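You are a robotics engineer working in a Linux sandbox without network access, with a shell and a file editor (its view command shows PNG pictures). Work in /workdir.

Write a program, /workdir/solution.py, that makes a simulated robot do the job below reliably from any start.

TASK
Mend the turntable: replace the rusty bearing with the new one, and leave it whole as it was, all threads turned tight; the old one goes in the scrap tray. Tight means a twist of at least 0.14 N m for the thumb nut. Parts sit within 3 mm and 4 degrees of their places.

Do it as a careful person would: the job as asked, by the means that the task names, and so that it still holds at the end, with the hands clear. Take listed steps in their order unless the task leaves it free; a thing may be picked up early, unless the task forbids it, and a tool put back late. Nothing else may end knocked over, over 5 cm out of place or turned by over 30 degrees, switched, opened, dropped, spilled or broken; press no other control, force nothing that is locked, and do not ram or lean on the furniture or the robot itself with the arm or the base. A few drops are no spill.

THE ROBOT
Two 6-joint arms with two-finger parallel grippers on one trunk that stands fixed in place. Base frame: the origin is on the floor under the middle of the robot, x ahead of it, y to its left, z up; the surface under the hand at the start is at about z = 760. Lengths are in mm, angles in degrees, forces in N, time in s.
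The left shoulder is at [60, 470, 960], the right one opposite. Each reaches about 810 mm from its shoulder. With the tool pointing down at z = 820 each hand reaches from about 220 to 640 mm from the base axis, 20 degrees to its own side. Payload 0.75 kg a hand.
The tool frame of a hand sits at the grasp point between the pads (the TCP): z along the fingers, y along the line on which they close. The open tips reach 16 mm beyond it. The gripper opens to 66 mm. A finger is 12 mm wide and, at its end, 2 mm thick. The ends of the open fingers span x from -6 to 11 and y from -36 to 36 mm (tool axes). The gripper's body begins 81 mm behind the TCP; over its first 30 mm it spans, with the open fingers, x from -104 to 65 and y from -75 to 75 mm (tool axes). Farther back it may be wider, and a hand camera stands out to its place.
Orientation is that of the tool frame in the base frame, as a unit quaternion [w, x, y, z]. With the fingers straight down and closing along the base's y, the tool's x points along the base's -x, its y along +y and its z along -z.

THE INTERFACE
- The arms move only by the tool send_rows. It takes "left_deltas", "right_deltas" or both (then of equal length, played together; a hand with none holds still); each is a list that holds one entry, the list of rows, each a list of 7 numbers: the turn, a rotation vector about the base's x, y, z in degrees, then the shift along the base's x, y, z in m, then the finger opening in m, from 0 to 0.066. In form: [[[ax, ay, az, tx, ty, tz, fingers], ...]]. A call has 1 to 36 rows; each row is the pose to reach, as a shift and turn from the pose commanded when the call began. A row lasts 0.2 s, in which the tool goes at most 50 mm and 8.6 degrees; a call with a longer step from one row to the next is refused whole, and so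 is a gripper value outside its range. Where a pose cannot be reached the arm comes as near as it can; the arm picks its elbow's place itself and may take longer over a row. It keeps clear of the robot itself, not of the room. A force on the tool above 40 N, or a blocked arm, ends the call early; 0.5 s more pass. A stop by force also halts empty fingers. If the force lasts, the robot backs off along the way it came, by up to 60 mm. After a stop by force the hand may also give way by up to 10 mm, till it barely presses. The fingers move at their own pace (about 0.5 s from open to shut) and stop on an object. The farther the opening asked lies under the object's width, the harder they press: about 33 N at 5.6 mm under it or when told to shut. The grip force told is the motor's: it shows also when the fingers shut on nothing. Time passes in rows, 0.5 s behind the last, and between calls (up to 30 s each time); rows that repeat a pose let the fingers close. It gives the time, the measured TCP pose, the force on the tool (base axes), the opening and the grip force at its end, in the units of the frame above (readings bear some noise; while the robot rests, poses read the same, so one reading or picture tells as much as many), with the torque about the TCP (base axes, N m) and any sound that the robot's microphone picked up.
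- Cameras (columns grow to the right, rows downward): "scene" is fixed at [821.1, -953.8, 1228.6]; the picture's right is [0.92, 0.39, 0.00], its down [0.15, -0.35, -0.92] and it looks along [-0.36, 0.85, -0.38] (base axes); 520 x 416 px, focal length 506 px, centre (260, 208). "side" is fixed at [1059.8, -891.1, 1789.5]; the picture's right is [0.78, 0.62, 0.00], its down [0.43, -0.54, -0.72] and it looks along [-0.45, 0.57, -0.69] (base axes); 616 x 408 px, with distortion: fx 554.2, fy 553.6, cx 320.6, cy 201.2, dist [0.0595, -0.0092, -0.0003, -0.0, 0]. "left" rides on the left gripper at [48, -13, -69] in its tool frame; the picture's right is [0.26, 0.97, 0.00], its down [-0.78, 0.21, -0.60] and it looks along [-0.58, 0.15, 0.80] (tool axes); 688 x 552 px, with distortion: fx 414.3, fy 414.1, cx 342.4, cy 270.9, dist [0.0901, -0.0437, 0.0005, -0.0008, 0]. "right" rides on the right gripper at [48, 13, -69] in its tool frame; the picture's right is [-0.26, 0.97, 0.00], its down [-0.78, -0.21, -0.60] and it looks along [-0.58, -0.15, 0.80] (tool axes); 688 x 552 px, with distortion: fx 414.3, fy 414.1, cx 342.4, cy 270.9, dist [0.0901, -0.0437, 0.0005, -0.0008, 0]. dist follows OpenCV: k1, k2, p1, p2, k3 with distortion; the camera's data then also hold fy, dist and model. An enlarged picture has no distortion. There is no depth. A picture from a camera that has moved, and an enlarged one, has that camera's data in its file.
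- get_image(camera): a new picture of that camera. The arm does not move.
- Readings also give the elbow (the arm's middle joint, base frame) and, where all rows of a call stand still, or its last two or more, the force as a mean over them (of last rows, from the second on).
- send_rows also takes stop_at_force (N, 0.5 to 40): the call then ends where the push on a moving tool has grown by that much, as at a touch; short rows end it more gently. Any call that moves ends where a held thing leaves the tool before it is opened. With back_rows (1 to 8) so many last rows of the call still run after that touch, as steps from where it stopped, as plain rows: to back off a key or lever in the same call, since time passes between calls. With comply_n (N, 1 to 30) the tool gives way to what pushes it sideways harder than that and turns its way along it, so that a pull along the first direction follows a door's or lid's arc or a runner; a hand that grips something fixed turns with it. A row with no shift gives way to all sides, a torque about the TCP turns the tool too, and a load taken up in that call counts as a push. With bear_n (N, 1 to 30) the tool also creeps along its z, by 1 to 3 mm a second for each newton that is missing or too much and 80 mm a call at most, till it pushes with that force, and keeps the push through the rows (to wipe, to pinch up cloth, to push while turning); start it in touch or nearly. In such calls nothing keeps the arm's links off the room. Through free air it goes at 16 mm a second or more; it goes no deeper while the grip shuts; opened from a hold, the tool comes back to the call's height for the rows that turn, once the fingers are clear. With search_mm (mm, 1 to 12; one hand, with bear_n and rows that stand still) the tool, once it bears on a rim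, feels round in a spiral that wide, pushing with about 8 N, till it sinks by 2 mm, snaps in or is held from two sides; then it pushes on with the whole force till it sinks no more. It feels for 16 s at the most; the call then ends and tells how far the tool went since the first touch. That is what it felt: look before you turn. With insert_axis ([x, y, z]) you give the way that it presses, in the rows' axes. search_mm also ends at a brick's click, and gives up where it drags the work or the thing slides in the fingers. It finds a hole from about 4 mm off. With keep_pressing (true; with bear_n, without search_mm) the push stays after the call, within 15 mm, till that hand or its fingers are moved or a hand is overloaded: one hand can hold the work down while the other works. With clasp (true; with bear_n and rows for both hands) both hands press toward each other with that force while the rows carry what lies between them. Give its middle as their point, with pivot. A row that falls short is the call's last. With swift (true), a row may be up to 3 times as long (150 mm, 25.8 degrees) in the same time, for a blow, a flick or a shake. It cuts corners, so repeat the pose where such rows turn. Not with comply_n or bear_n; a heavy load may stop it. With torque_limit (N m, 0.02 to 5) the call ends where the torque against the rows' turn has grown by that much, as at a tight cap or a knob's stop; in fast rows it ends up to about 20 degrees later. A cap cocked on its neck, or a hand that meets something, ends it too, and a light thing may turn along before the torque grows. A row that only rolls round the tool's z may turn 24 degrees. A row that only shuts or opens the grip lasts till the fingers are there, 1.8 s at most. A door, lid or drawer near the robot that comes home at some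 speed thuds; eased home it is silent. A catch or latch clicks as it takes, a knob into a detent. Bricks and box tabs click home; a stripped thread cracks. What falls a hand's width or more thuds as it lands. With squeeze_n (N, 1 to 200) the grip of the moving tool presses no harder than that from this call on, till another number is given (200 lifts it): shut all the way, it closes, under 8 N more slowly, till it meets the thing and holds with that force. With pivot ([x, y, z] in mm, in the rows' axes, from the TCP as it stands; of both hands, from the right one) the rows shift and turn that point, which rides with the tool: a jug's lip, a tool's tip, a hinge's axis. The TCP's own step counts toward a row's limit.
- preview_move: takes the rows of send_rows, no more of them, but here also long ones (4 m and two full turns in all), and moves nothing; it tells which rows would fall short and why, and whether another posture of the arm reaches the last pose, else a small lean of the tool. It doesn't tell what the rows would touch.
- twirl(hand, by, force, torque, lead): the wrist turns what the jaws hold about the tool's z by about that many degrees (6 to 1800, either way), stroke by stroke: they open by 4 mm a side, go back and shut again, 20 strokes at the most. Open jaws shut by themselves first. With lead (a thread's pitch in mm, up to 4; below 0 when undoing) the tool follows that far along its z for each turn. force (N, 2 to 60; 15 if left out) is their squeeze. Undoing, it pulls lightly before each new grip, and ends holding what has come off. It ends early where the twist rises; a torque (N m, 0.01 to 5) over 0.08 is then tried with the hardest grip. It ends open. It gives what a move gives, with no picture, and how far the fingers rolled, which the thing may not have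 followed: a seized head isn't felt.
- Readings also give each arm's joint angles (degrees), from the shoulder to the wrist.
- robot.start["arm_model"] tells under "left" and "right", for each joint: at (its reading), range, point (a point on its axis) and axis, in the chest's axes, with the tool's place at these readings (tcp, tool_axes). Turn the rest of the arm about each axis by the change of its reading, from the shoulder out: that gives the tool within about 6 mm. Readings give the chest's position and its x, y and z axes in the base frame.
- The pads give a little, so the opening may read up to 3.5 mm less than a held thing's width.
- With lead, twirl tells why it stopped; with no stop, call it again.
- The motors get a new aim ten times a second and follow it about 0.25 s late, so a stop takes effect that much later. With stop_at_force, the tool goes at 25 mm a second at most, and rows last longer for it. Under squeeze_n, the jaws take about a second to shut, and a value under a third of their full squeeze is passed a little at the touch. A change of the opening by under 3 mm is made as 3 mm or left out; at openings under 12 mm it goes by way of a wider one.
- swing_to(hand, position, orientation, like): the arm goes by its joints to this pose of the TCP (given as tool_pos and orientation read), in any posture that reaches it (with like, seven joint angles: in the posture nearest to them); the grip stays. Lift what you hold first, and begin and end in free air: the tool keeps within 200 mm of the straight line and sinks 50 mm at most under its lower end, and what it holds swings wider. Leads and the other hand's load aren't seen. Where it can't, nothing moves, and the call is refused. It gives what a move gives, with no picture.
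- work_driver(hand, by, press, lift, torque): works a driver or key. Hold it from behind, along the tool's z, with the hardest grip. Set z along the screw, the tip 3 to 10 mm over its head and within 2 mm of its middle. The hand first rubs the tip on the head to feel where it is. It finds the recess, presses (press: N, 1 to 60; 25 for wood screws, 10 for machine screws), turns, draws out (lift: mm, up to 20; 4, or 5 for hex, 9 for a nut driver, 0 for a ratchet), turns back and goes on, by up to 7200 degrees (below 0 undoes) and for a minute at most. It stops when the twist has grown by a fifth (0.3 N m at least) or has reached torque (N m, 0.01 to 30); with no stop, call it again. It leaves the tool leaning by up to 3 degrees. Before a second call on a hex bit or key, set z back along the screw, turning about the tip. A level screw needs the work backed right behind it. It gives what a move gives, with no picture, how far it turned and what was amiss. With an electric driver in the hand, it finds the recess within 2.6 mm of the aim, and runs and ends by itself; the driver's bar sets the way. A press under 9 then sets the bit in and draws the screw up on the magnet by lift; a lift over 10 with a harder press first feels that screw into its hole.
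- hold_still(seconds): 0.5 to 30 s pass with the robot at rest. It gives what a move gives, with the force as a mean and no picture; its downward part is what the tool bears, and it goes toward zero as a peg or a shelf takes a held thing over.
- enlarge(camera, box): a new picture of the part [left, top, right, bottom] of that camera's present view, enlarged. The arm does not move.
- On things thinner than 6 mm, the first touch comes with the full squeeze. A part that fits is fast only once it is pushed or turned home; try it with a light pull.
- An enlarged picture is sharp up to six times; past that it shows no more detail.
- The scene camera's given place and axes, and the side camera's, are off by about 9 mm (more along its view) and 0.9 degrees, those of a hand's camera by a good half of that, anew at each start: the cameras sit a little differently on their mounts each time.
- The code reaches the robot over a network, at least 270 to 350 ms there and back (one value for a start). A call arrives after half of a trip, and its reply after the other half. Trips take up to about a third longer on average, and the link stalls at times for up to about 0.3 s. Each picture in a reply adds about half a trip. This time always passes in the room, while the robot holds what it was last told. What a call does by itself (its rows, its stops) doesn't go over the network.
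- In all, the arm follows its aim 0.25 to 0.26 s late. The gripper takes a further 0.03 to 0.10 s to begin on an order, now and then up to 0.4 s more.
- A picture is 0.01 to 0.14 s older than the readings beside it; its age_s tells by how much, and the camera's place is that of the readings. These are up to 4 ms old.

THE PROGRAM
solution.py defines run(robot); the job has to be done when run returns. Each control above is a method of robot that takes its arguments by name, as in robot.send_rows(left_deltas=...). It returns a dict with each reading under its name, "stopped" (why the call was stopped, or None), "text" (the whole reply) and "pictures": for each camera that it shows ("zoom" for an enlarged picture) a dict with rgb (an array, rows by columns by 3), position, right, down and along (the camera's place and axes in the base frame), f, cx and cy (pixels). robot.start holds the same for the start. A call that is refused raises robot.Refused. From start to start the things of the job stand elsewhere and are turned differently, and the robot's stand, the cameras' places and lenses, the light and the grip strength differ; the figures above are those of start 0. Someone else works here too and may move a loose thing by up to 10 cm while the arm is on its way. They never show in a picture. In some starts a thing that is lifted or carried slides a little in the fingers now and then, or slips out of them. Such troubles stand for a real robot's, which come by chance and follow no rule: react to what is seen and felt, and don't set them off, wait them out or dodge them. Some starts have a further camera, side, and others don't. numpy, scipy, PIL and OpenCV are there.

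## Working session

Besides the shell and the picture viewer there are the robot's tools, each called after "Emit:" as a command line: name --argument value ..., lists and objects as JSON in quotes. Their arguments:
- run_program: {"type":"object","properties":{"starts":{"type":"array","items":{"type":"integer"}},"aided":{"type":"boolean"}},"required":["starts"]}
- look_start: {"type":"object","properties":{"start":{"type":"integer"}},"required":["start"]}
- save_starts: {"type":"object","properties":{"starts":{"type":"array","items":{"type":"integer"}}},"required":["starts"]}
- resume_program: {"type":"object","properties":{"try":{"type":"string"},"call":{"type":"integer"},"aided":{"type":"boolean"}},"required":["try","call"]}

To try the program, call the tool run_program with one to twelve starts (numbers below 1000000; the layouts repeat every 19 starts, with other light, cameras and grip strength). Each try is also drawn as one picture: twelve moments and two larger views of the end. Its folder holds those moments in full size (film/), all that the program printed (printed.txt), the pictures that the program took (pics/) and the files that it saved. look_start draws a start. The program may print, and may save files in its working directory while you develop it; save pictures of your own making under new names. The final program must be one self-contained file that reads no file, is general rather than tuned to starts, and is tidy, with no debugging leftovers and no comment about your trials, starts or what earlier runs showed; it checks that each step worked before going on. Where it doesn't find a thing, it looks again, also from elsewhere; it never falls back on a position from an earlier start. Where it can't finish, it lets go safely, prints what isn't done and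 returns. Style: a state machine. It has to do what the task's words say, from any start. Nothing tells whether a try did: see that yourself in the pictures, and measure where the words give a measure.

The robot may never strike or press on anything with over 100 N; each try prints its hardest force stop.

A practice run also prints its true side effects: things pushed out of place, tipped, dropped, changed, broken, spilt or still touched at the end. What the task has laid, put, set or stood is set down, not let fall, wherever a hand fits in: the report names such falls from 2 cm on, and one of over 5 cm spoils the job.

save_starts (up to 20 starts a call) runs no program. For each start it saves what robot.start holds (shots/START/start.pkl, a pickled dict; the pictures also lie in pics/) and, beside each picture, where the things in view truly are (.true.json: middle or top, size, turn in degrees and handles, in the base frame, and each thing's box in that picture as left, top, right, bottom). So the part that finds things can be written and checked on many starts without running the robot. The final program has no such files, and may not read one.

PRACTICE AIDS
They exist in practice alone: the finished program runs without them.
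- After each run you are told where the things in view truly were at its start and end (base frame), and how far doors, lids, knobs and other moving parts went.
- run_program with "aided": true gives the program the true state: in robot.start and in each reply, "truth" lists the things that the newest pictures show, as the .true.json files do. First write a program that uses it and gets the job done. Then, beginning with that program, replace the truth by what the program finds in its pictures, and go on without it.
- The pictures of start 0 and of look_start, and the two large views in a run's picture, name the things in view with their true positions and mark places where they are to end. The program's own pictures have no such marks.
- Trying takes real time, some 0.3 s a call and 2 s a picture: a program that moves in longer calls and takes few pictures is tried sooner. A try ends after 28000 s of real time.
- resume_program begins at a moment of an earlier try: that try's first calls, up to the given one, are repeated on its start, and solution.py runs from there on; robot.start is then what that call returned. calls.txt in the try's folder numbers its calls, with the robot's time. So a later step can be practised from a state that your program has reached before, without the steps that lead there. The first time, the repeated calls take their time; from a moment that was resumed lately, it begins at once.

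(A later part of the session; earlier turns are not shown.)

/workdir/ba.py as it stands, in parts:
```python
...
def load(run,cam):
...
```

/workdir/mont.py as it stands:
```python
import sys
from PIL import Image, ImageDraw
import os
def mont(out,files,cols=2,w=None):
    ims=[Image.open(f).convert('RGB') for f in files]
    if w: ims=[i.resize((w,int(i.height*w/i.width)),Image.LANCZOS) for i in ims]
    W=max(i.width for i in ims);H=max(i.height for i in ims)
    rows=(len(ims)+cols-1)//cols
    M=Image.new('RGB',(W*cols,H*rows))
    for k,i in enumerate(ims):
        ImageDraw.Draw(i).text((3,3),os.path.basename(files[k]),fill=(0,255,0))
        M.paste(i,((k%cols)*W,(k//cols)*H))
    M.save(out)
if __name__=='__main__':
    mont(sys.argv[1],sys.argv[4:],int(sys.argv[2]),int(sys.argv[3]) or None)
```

View /workdir/tmp/a.png

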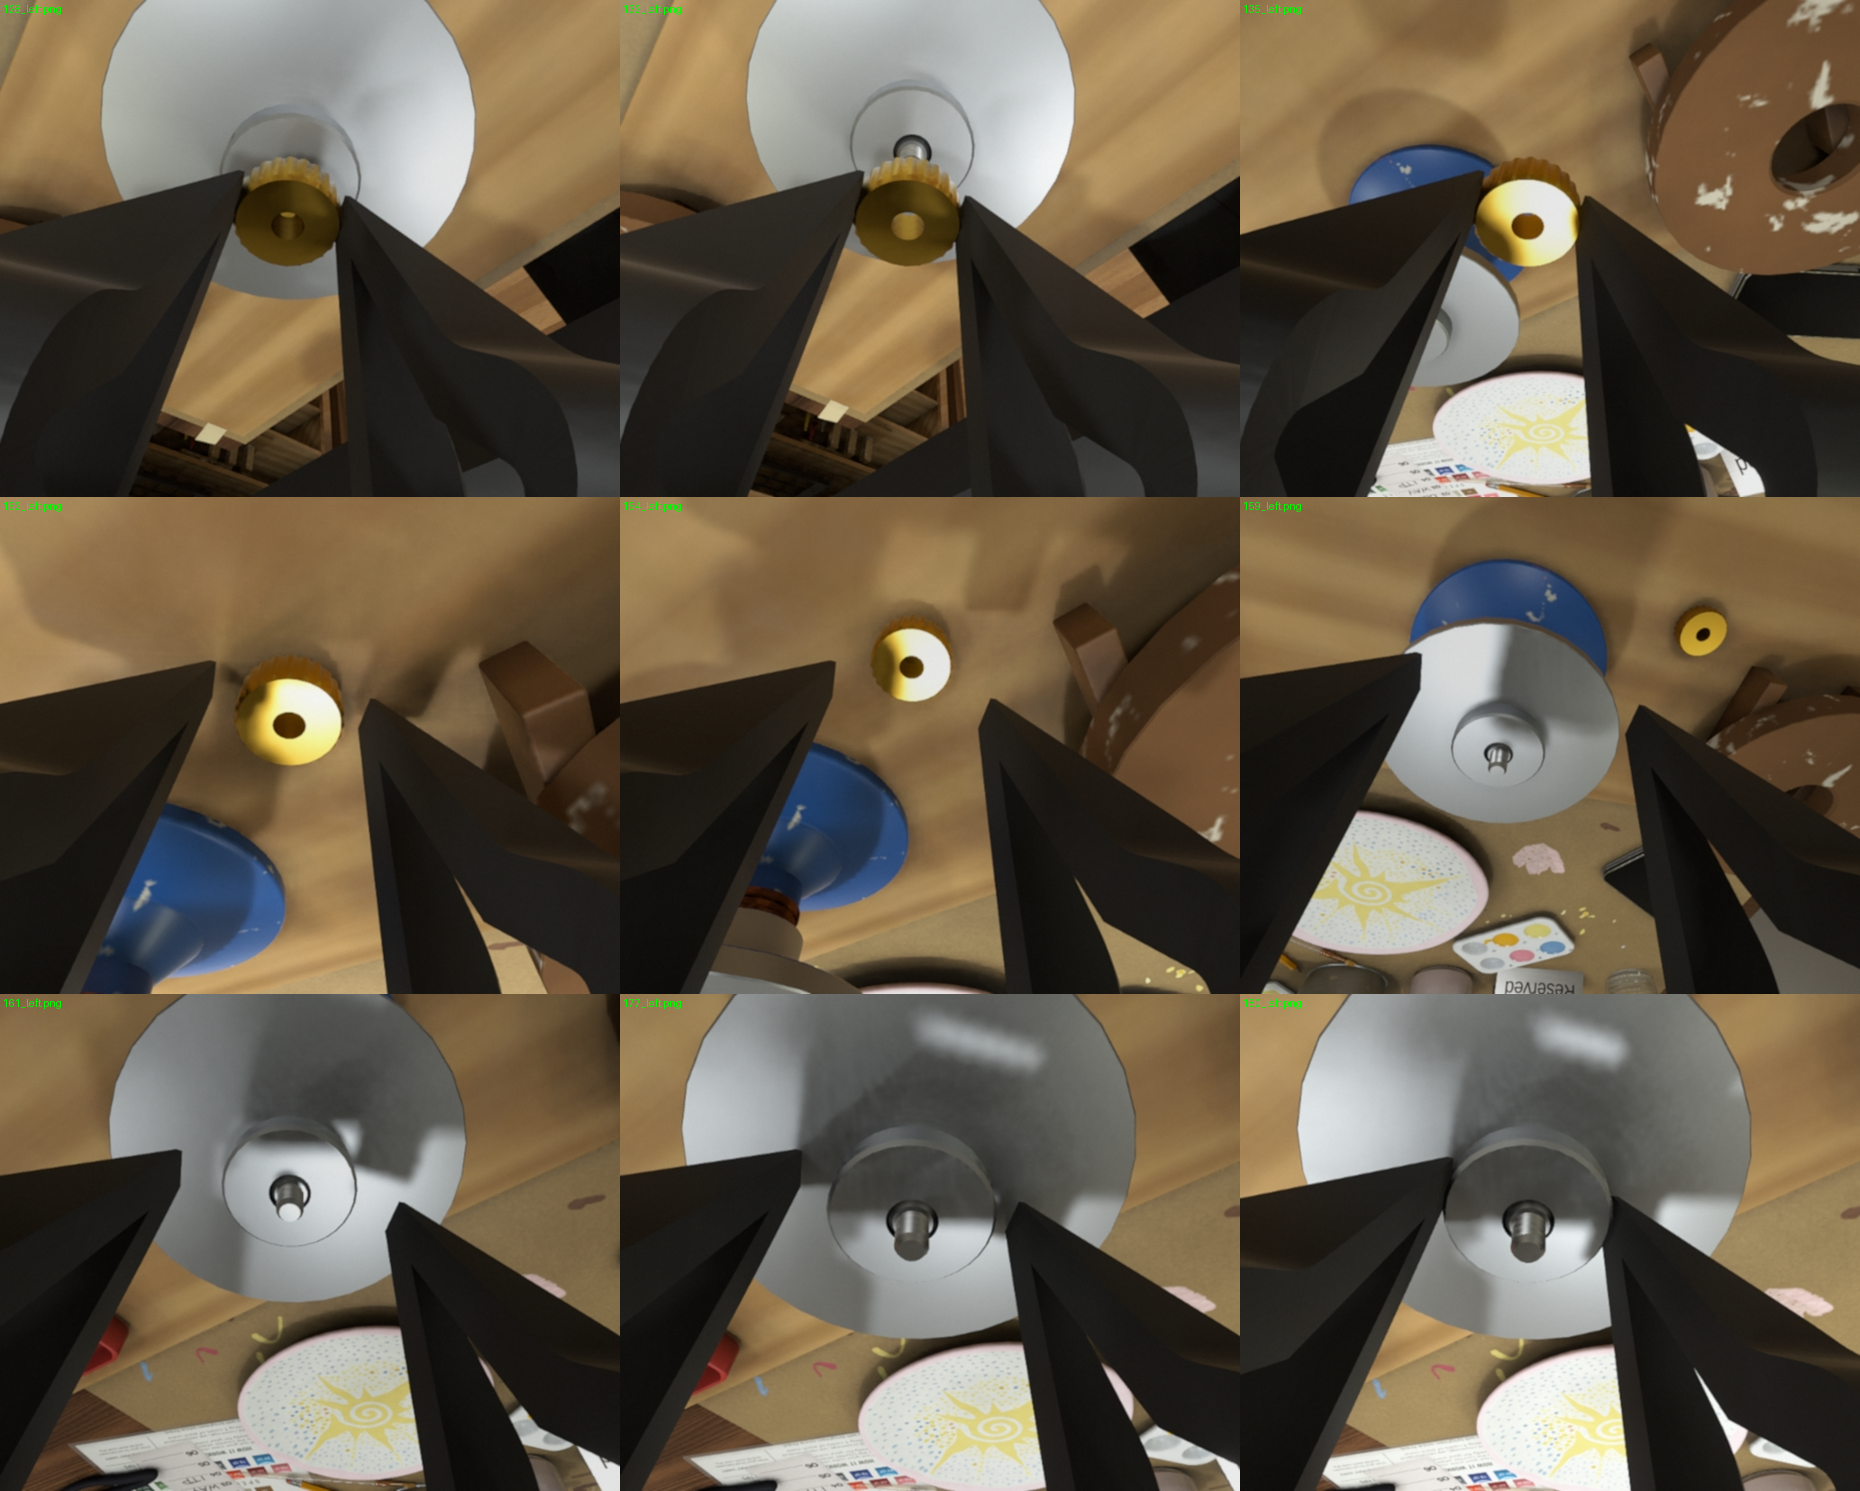

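View /workdir/tmp/b.png

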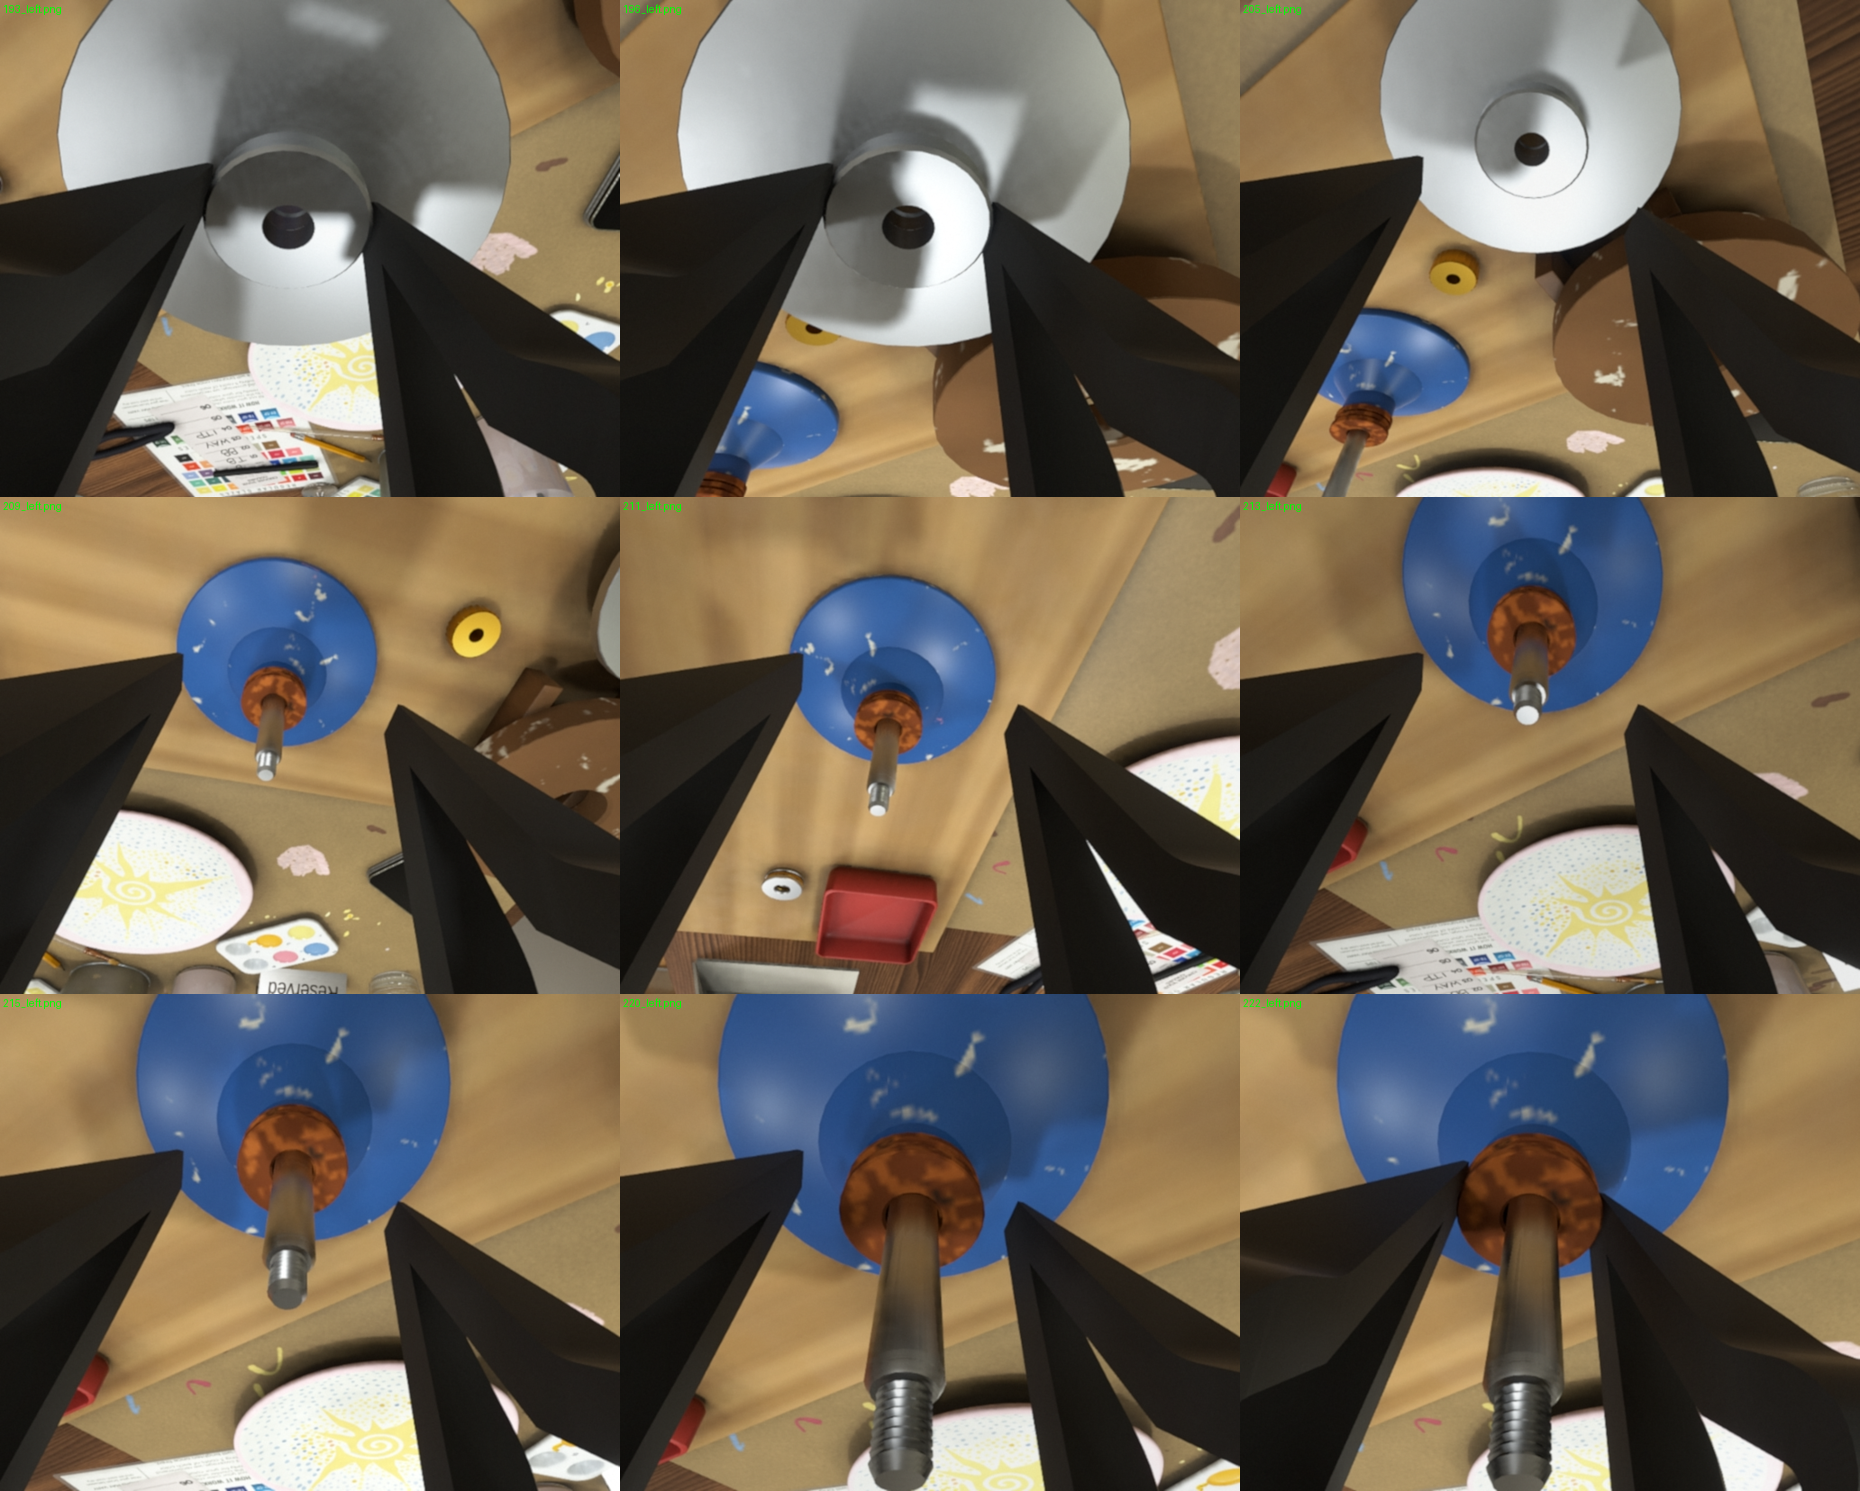

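View /workdir/tmp/c.png

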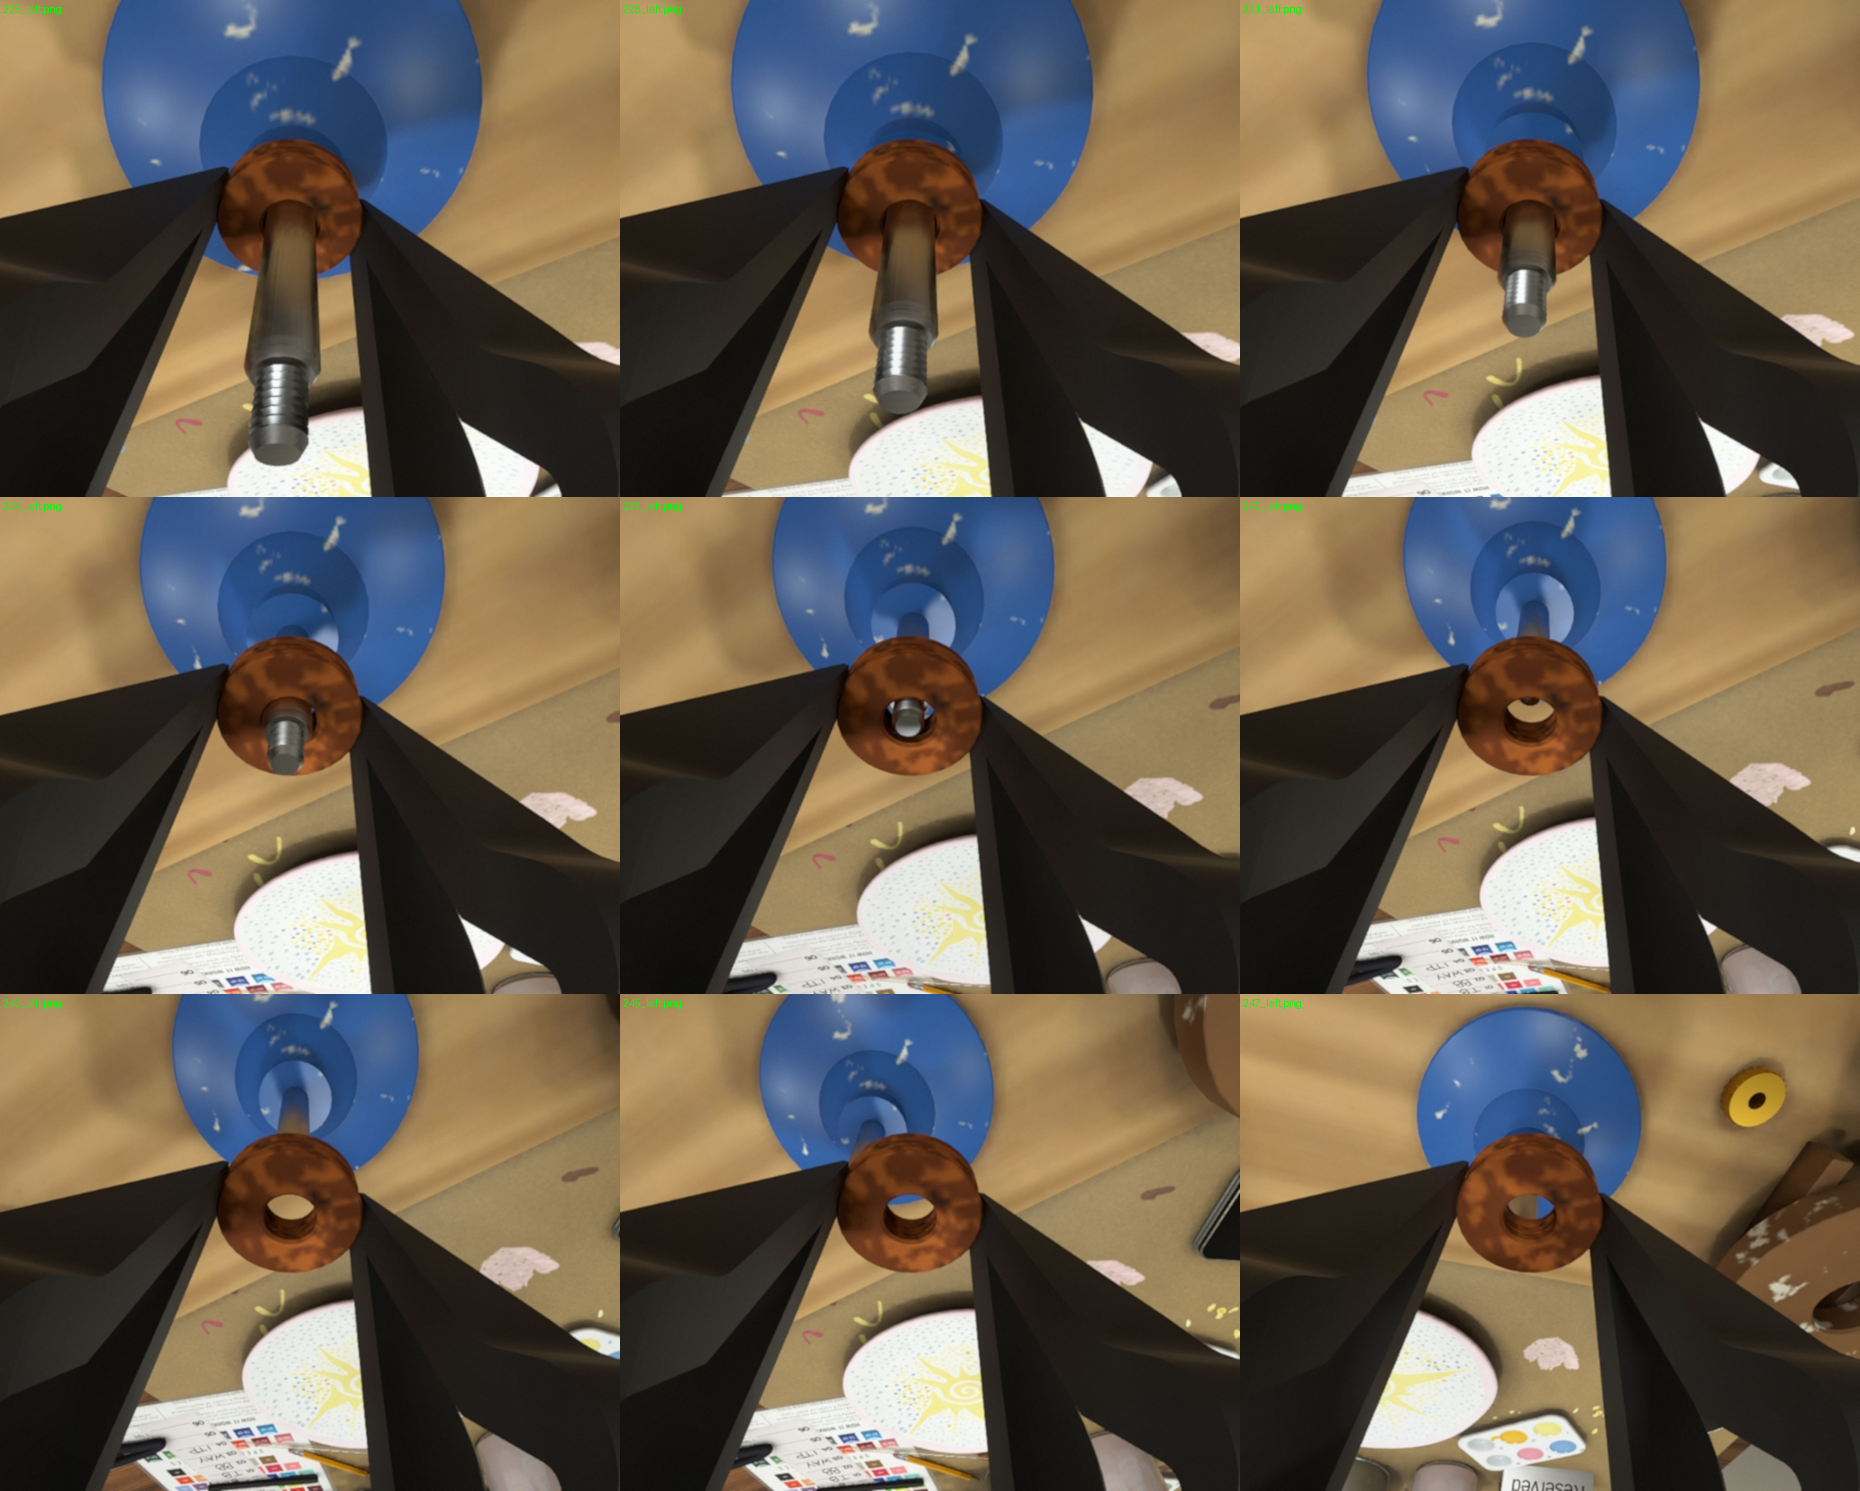

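```bash
cd /workdir && cat > tab.py <<'E'
import json,glob,numpy as np,pickle
for n in sorted(int(d.split('/')[1]) for d in glob.glob('shots/*')):
    T={}
    for f in glob.glob(f'shots/{n}/pics/*.true.json'):
        for t in json.load(open(f))['things']: T[t['name']]=t
    b=T['repair board'];a=np.radians(b['yaw']+90);R=np.array([[np.cos(a),-np.sin(a)],[np.sin(a),np.cos(a)]])
    rel=lambda k:(np.array(T[k]['centre'][:2])-b['centre'][:2])@R if k in T else np.zeros(2)
    d=lambda k,s:np.hypot(T[k]['centre'][0]-60,T[k]['centre'][1]-s*470) if k in T else 0
    print(n,'board',b['centre'][:2],b['yaw'],b['size'],b['foot_top_z'],'tt',rel('wooden bat').round(),'L%d'%d('wooden bat',1),'new',rel('new bearing').round(),'L%d R%d'%(d('new bearing',1),d('new bearing',-1)),'tray',rel('scrap tray').round(),T['scrap tray']['yaw'],'L%d R%d'%(d('scrap tray',1),d('scrap tray',-1)), T['wooden bat']['size'],T.get('turntable leaflet',{}).get('centre'),T.get('turntable leaflet',{}).get('size'))
s=pickle.load(open('shots/3/start.pkl','rb'));print(s.keys());print(s['text'][:1500])
E
python3 tab.py
```

```text
0 board [410.0, 136.0] -92.0 [620.0, 280.0, 35.0] [760.0, 795.0] tt [ 11. -59.] L532 new [ -37. -201.] L615 R508 tray [  60. -225.] -92.0 L690 R552 [156.0, 156.0, 22.0] [379.0, -419.0, 893.0] [420.0, 193.0, 265.0]
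1 board [404.0, 145.0] -89.0 [620.0, 280.0, 35.0] [760.0, 795.0] tt [-18. -10.] L467 new [ -45. -193.] L600 R518 tray [  58. -225.] -89.0 L682 R563 [156.0, 156.0, 22.0] None None
2 board [413.0, 72.0] -92.0 [620.0, 280.0, 35.0] [760.0, 795.0] tt [-16.  30.] L498 new [ -35. -192.] L666 R468 tray [  59. -225.] -92.0 L744 R512 [156.0, 156.0, 22.0] [391.0, -484.0, 893.0] [420.0, 193.0, 265.0]
3 board [354.0, 28.0] -91.0 [620.0, 280.0, 35.0] [760.0, 795.0] tt [ 1. 31.] L506 new [ -36. -246.] L732 R358 tray [  62. -225.] -91.0 L755 R444 [156.0, 156.0, 22.0] [351.0, -530.0, 893.0] [420.0, 193.0, 265.0]
4 board [364.0, 123.0] -92.0 [620.0, 280.0, 35.0] [760.0, 795.0] tt [-52. -63.] L478 new [ 84. -82.] L578 R637 tray [ -26. -242.] 1.0 L647 R443 [156.0, 156.0, 22.0] [317.0, -464.0, 893.0] [420.0, 193.0, 265.0]
5 board [360.0, 57.0] -92.0 [620.0, 280.0, 35.0] [760.0, 795.0] tt [-23. -19.] L511 new [ -24. -159.] L631 R457 tray [  62. -225.] -92.0 L731 R464 [156.0, 156.0, 22.0] [352.0, -547.0, 893.0] [420.0, 193.0, 265.0]
6 board [410.0, 36.0] -93.0 [620.0, 280.0, 35.0] [760.0, 795.0] tt [20. 71.] L521 new [ -65. -119.] L615 R480 tray [  73. -100.] 94.0 L681 R579 [156.0, 156.0, 22.0] None None
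7 board [418.0, 68.0] -90.0 [620.0, 280.0, 35.0] [760.0, 795.0] tt [-46. -29.] L532 new [  76. -118.] L677 R603 tray [  58. -226.] -90.0 L753 R520 [156.0, 156.0, 22.0] None None
8 board [401.0, 47.0] -90.0 [620.0, 280.0, 35.0] [760.0, 795.0] tt [33. 26.] L545 new [ -27. -197.] L694 R448 tray [  61. -224.] -90.0 L761 R497 [156.0, 156.0, 22.0] None None
9 board [409.0, 67.0] -91.0 [620.0, 280.0, 35.0] [760.0, 795.0] tt [-42.   3.] L503 new [ -55. -138.] L613 R495 tray [  60. -225.] -91.0 L748 R510 [156.0, 156.0, 22.0] None None
10 board [409.0, 138.0] -89.0 [620.0, 280.0, 35.0] [760.0, 795.0] tt [-35. -26.] L476 new [ -72. -208.] L609 R488 tray [  60. -225.] -89.0 L692 R563 [156.0, 156.0, 22.0] [394.0, -446.0, 893.0] [420.0, 193.0, 265.0]
11 board [360.0, 27.0] -91.0 [620.0, 280.0, 35.0] [760.0, 795.0] tt [-39. -14.] L525 new [ 90. -64.] L640 R580 tray [ -17. -186.] -21.0 L688 R418 [156.0, 156.0, 22.0] None None
12 board [359.0, 105.0] -90.0 [620.0, 280.0, 35.0] [760.0, 795.0] tt [36. 26.] L476 new [ -99. -224.] L622 R403 tray [  58. -225.] -90.0 L689 R499 [156.0, 156.0, 22.0] [345.0, -497.0, 893.0] [420.0, 193.0, 265.0]
13 board [407.0, 76.0] -88.0 [620.0, 280.0, 35.0] [760.0, 795.0] tt [-14. -16.] L528 new [ -55. -142.] L614 R499 tray [  58. -226.] -88.0 L743 R523 [156.0, 156.0, 22.0] None None
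14 board [460.0, 189.0] -89.0 [620.0, 280.0, 35.0] [760.0, 795.0] tt [-65. -48.] L470 new [ -36. -216.] L619 R575 tray [  58. -225.] -89.0 L684 R634 [156.0, 156.0, 22.0] [448.0, -365.0, 893.0] [420.0, 193.0, 265.0]
15 board [353.0, 92.0] -90.0 [620.0, 280.0, 35.0] [760.0, 795.0] tt [-31.  -4.] L463 new [ -76. -169.] L588 R448 tray [  22. -195.] 171.0 L653 R483 [156.0, 156.0, 22.0] [353.0, -454.0, 893.0] [420.0, 193.0, 265.0]
16 board [419.0, 132.0] -90.0 [620.0, 280.0, 35.0] [760.0, 795.0] tt [-28.   7.] L468 new [ -92. -115.] L525 R555 tray [  -5. -233.] -78.0 L671 R511 [156.0, 156.0, 22.0] None None
17 board [508.0, 61.0] -90.0 [620.0, 280.0, 35.0] [760.0, 795.0] tt [-48.  52.] L536 new [ -35. -109.] L662 R590 tray [ -36. -260.] 163.0 L785 R493 [156.0, 156.0, 22.0] None None
18 board [413.0, 158.0] -88.0 [620.0, 280.0, 35.0] [760.0, 795.0] tt [-27. -46.] L486 new [ -59. -241.] L631 R489 tray [  61. -225.] -88.0 L681 R584 [156.0, 156.0, 22.0] [386.0, -430.0, 893.0] [420.0, 193.0, 265.0]
dict_keys(['stopped', 'text', 't', 'left_tool_pos', 'left_orientation', 'left_contact_force', 'left_moment', 'left_grip_width', 'left_gripper_force', 'left_joint angles', 'left_elbow', 'right_tool_pos', 'right_orientation', 'right_contact_force', 'right_moment', 'right_grip_width', 'right_gripper_force', 'right_joint angles', 'right_elbow', 'chest position', 'chest axes', 'pictures', 'arm_model'])
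t: 0.0
left_tool_pos: [328.0, 135.0, 1043.9]
left_orientation: [-0.003, 0.0, 1.0, 0.005]
left_contact_force: [0.3, 0.1, 0.1]
left_moment: [-0.04, 0.02, -0.03]
left_grip_width: 66.0
left_gripper_force: 0.1
left_joint angles: [51.4, 14.2, 0.0, 74.4, 0.0, 92.1, 51.3]
left_elbow: [141.9, 366.9, 1236.0]
right_tool_pos: [311.7, -168.6, 1049.5]
right_orientation: [-0.004, 0.0, 1.0, -0.005]
right_contact_force: [-0.5, 0.3, 0.9]
right_moment: [0.01, -0.03, -0.01]
right_grip_width: 66.0
right_gripper_force: 0.0
right_joint angles: [50.1, 6.9, 0.0, 83.4, 0.0, 90.5, 50.0]
right_elbow: [121.0, -397.0, 1250.9]
chest position: [0.0, -0.1, 960.0]
chest axes: [[1.0, -0.0002, 0.0], [0.0002, 1.0, 0.0], [0.0, 0.0, 1.0]]
```

Emit:
save_starts --starts '[19,20,21,27,46,65,100,200,1003,5000]'

```text
shots/19: start.pkl, pics/000_scene.true.json, pics/000_right.true.json, pics/000_left.true.json, pics/000_side.true.json
shots/20: start.pkl, pics/000_scene.true.json, pics/000_right.true.json, pics/000_left.true.json, pics/000_side.true.json
shots/21: start.pkl, pics/000_scene.true.json, pics/000_right.true.json, pics/000_left.true.json, pics/000_side.true.json
shots/27: start.pkl, pics/000_scene.true.json, pics/000_right.true.json, pics/000_left.true.json, pics/000_side.true.json
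shots/46: start.pkl, pics/000_scene.true.json, pics/000_right.true.json, pics/000_left.true.json, pics/000_side.true.json
shots/65: start.pkl, pics/000_scene.true.json, pics/000_right.true.json, pics/000_left.true.json, pics/000_side.true.json
shots/100: start.pkl, pics/000_scene.true.json, pics/000_right.true.json, pics/000_left.true.json, pics/000_side.true.json
shots/200: start.pkl, pics/000_scene.true.json, pics/000_right.true.json, pics/000_left.true.json, pics/000_side.true.json
shots/1003: start.pkl, pics/000_scene.true.json, pics/000_right.true.json, pics/000_left.true.json, pics/000_side.true.json
shots/5000: start.pkl, pics/000_scene.true.json, pics/000_right.true.json, pics/000_left.true.json, pics/000_side.true.json
```

```bash
cd /workdir && python3 tab.py | head -29 | tail -10; python3 mont.py tmp/a.png 4 480 $(for n in 0 4 6 11 14 17; do echo shots/$n/pics/000_left.png shots/$n/pics/000_right.png; done)
```

```text
19 board [410.0, 136.0] -92.0 [620.0, 280.0, 35.0] [760.0, 795.0] tt [ 11. -59.] L532 new [ -37. -201.] L615 R508 tray [  60. -224.] -92.0 L689 R553 [156.0, 156.0, 22.0] [379.0, -419.0, 893.0] [420.0, 193.0, 265.0]
20 board [404.0, 145.0] -89.0 [620.0, 280.0, 35.0] [760.0, 795.0] tt [-18. -10.] L467 new [ -45. -193.] L600 R518 tray [  58. -225.] -89.0 L682 R563 [156.0, 156.0, 22.0] [357.0, -445.0, 893.0] [420.0, 193.0, 265.0]
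21 board [413.0, 72.0] -92.0 [620.0, 280.0, 35.0] [760.0, 795.0] tt [-16.  30.] L498 new [ -35. -192.] L666 R468 tray [  59. -225.] -92.0 L744 R512 [156.0, 156.0, 22.0] [391.0, -484.0, 893.0] [420.0, 193.0, 265.0]
27 board [401.0, 47.0] -90.0 [620.0, 280.0, 35.0] [760.0, 795.0] tt [33. 26.] L545 new [ -27. -197.] L694 R448 tray [  61. -224.] -90.0 L761 R497 [156.0, 156.0, 22.0] None None
46 board [401.0, 47.0] -90.0 [620.0, 280.0, 35.0] [760.0, 795.0] tt [33. 26.] L545 new [ -27. -197.] L694 R448 tray [  61. -224.] -90.0 L761 R497 [156.0, 156.0, 22.0] None None
65 board [401.0, 47.0] -90.0 [620.0, 280.0, 35.0] [760.0, 795.0] tt [33. 26.] L545 new [ -27. -197.] L694 R448 tray [  61. -224.] -90.0 L761 R497 [156.0, 156.0, 22.0] None None
100 board [360.0, 57.0] -92.0 [620.0, 280.0, 35.0] [760.0, 795.0] tt [-23. -19.] L511 new [ -24. -159.] L631 R457 tray [  62. -225.] -92.0 L731 R464 [156.0, 156.0, 22.0] [352.0, -547.0, 893.0] [420.0, 193.0, 265.0]
200 board [409.0, 138.0] -89.0 [620.0, 280.0, 35.0] [760.0, 795.0] tt [-35. -26.] L476 new [ -72. -208.] L609 R488 tray [  60. -225.] -89.0 L692 R563 [156.0, 156.0, 22.0] [394.0, -446.0, 893.0] [420.0, 193.0, 265.0]
1003 board [353.0, 92.0] -90.0 [620.0, 280.0, 35.0] [760.0, 795.0] tt [-31.  -4.] L463 new [ -76. -169.] L588 R448 tray [  22. -195.] 171.0 L653 R483 [156.0, 156.0, 22.0] [353.0, -454.0, 893.0] [420.0, 193.0, 265.0]
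5000 board [354.0, 28.0] -91.0 [620.0, 280.0, 35.0] [760.0, 795.0] tt [ 1. 31.] L506 new [ -36. -246.] L732 R358 tray [  62. -225.] -91.0 L755 R444 [156.0, 156.0, 22.0] [351.0, -530.0, 893.0] [420.0, 193.0, 265.0]
```

View /workdir/tmp/a.png

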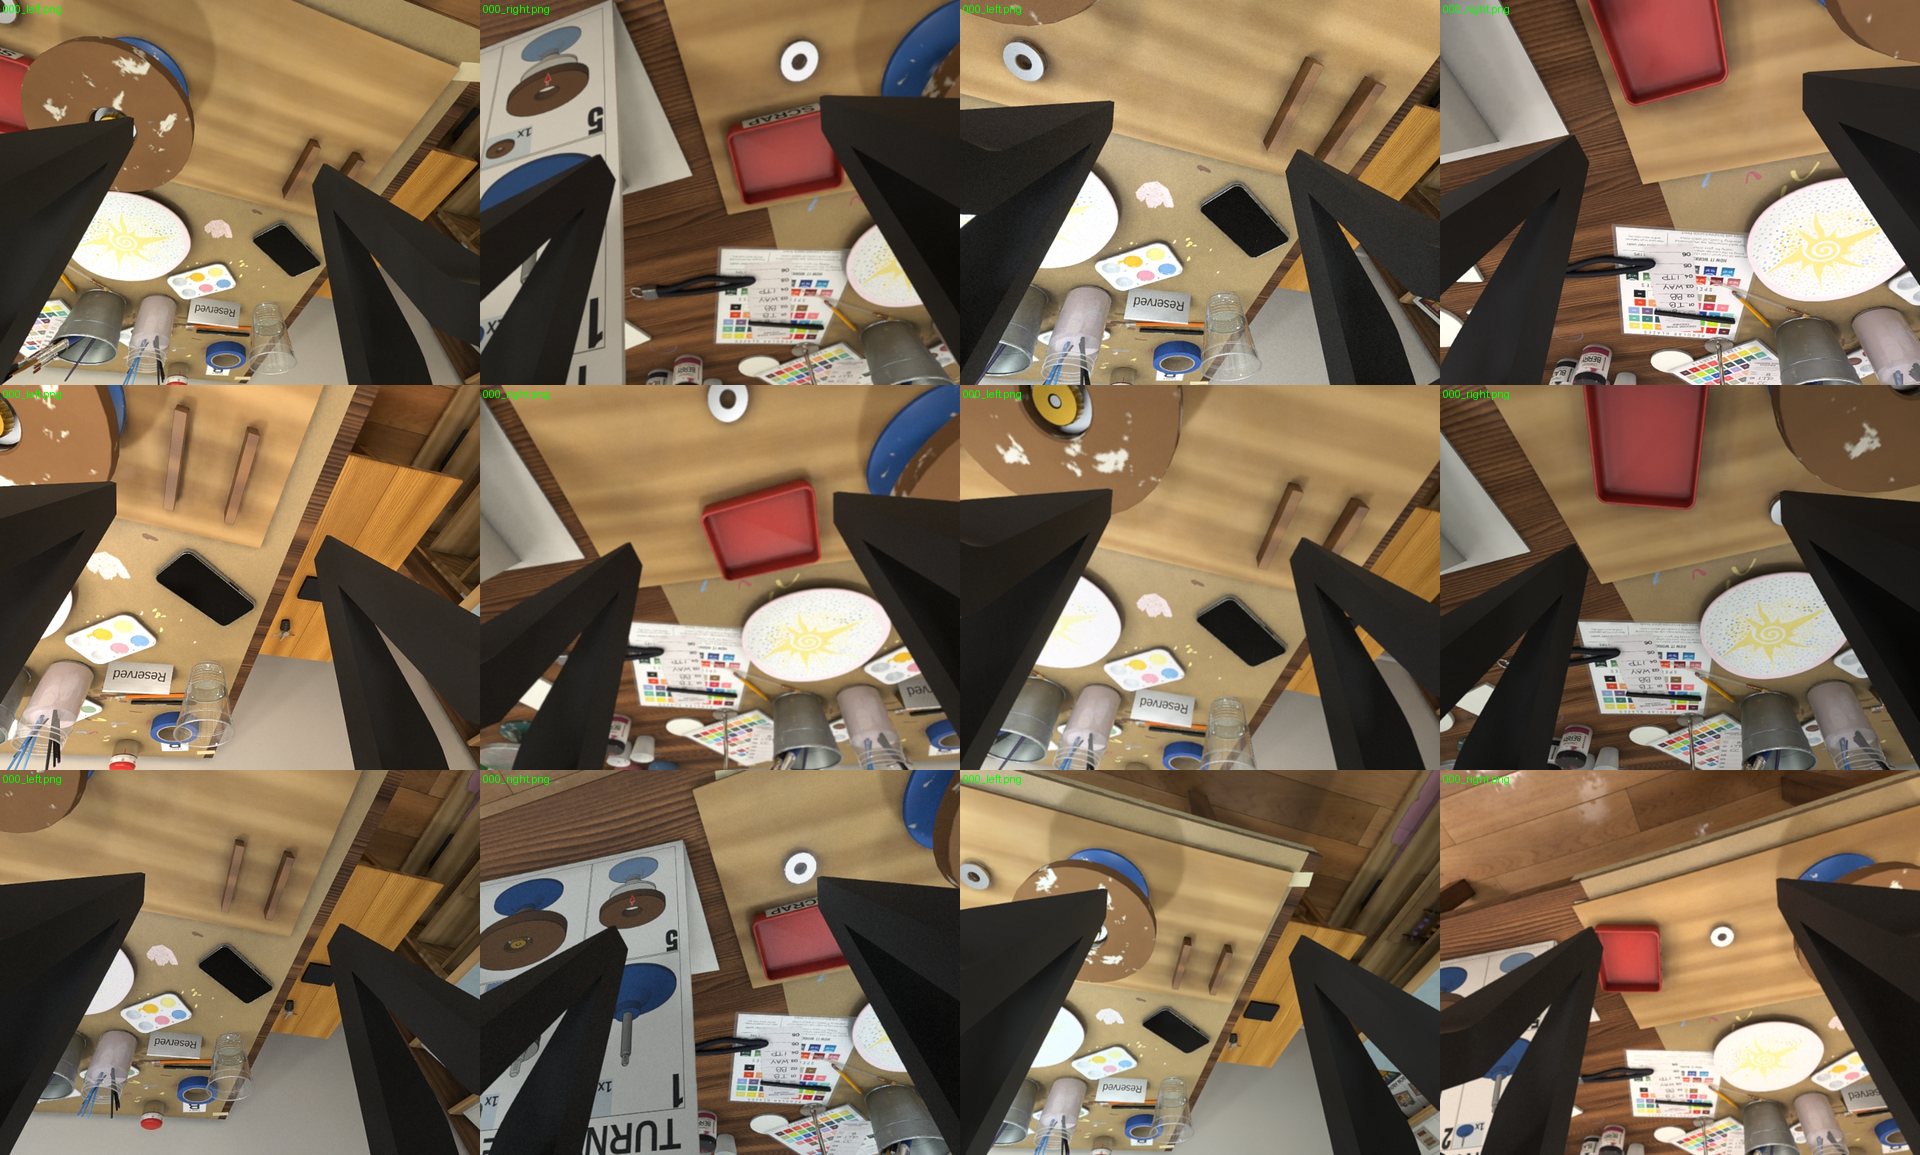

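```bash
cd /workdir && python3 mont.py tmp/a.png 3 640 shots/0/pics/000_scene.png shots/0/pics/000_side.png shots/14/pics/000_scene.png shots/14/pics/000_side.png shots/17/pics/000_scene.png shots/17/pics/000_side.png; ls runs; python3 - <<'E'
import json,glob
for n in sorted(int(d.split('/')[1]) for d in glob.glob('/workdir/shots/*')):
    for f in glob.glob(f'/workdir/shots/{n}/pics/*.true.json'):
        T={t['name']:t for t in json.load(open(f))['things']}
        if 'turntable leaflet' in T and 'repair board' in T:
            l=T['turntable leaflet'];b=T['repair board'];print(n,l['centre'],l['yaw'],l['tilt'],[l['centre'][i]-b['centre'][i] for i in (0,1)],b['yaw']);break
E
```

```text
002_start17
003_start8
004_start9
005_start13
005_start3
005_start9
006_start8
007_start8
008_start8
009_start8
010_start8
011_start8
012_start3
012_start8
013_start8
014_start8
015_start8
016_start8Traceback (most recent call last):
  File "<stdin>", line 2, in <module>
  File "<stdin>", line 2, in <genexpr>
ValueError: invalid literal for int() with base 10: 'workdir'
```

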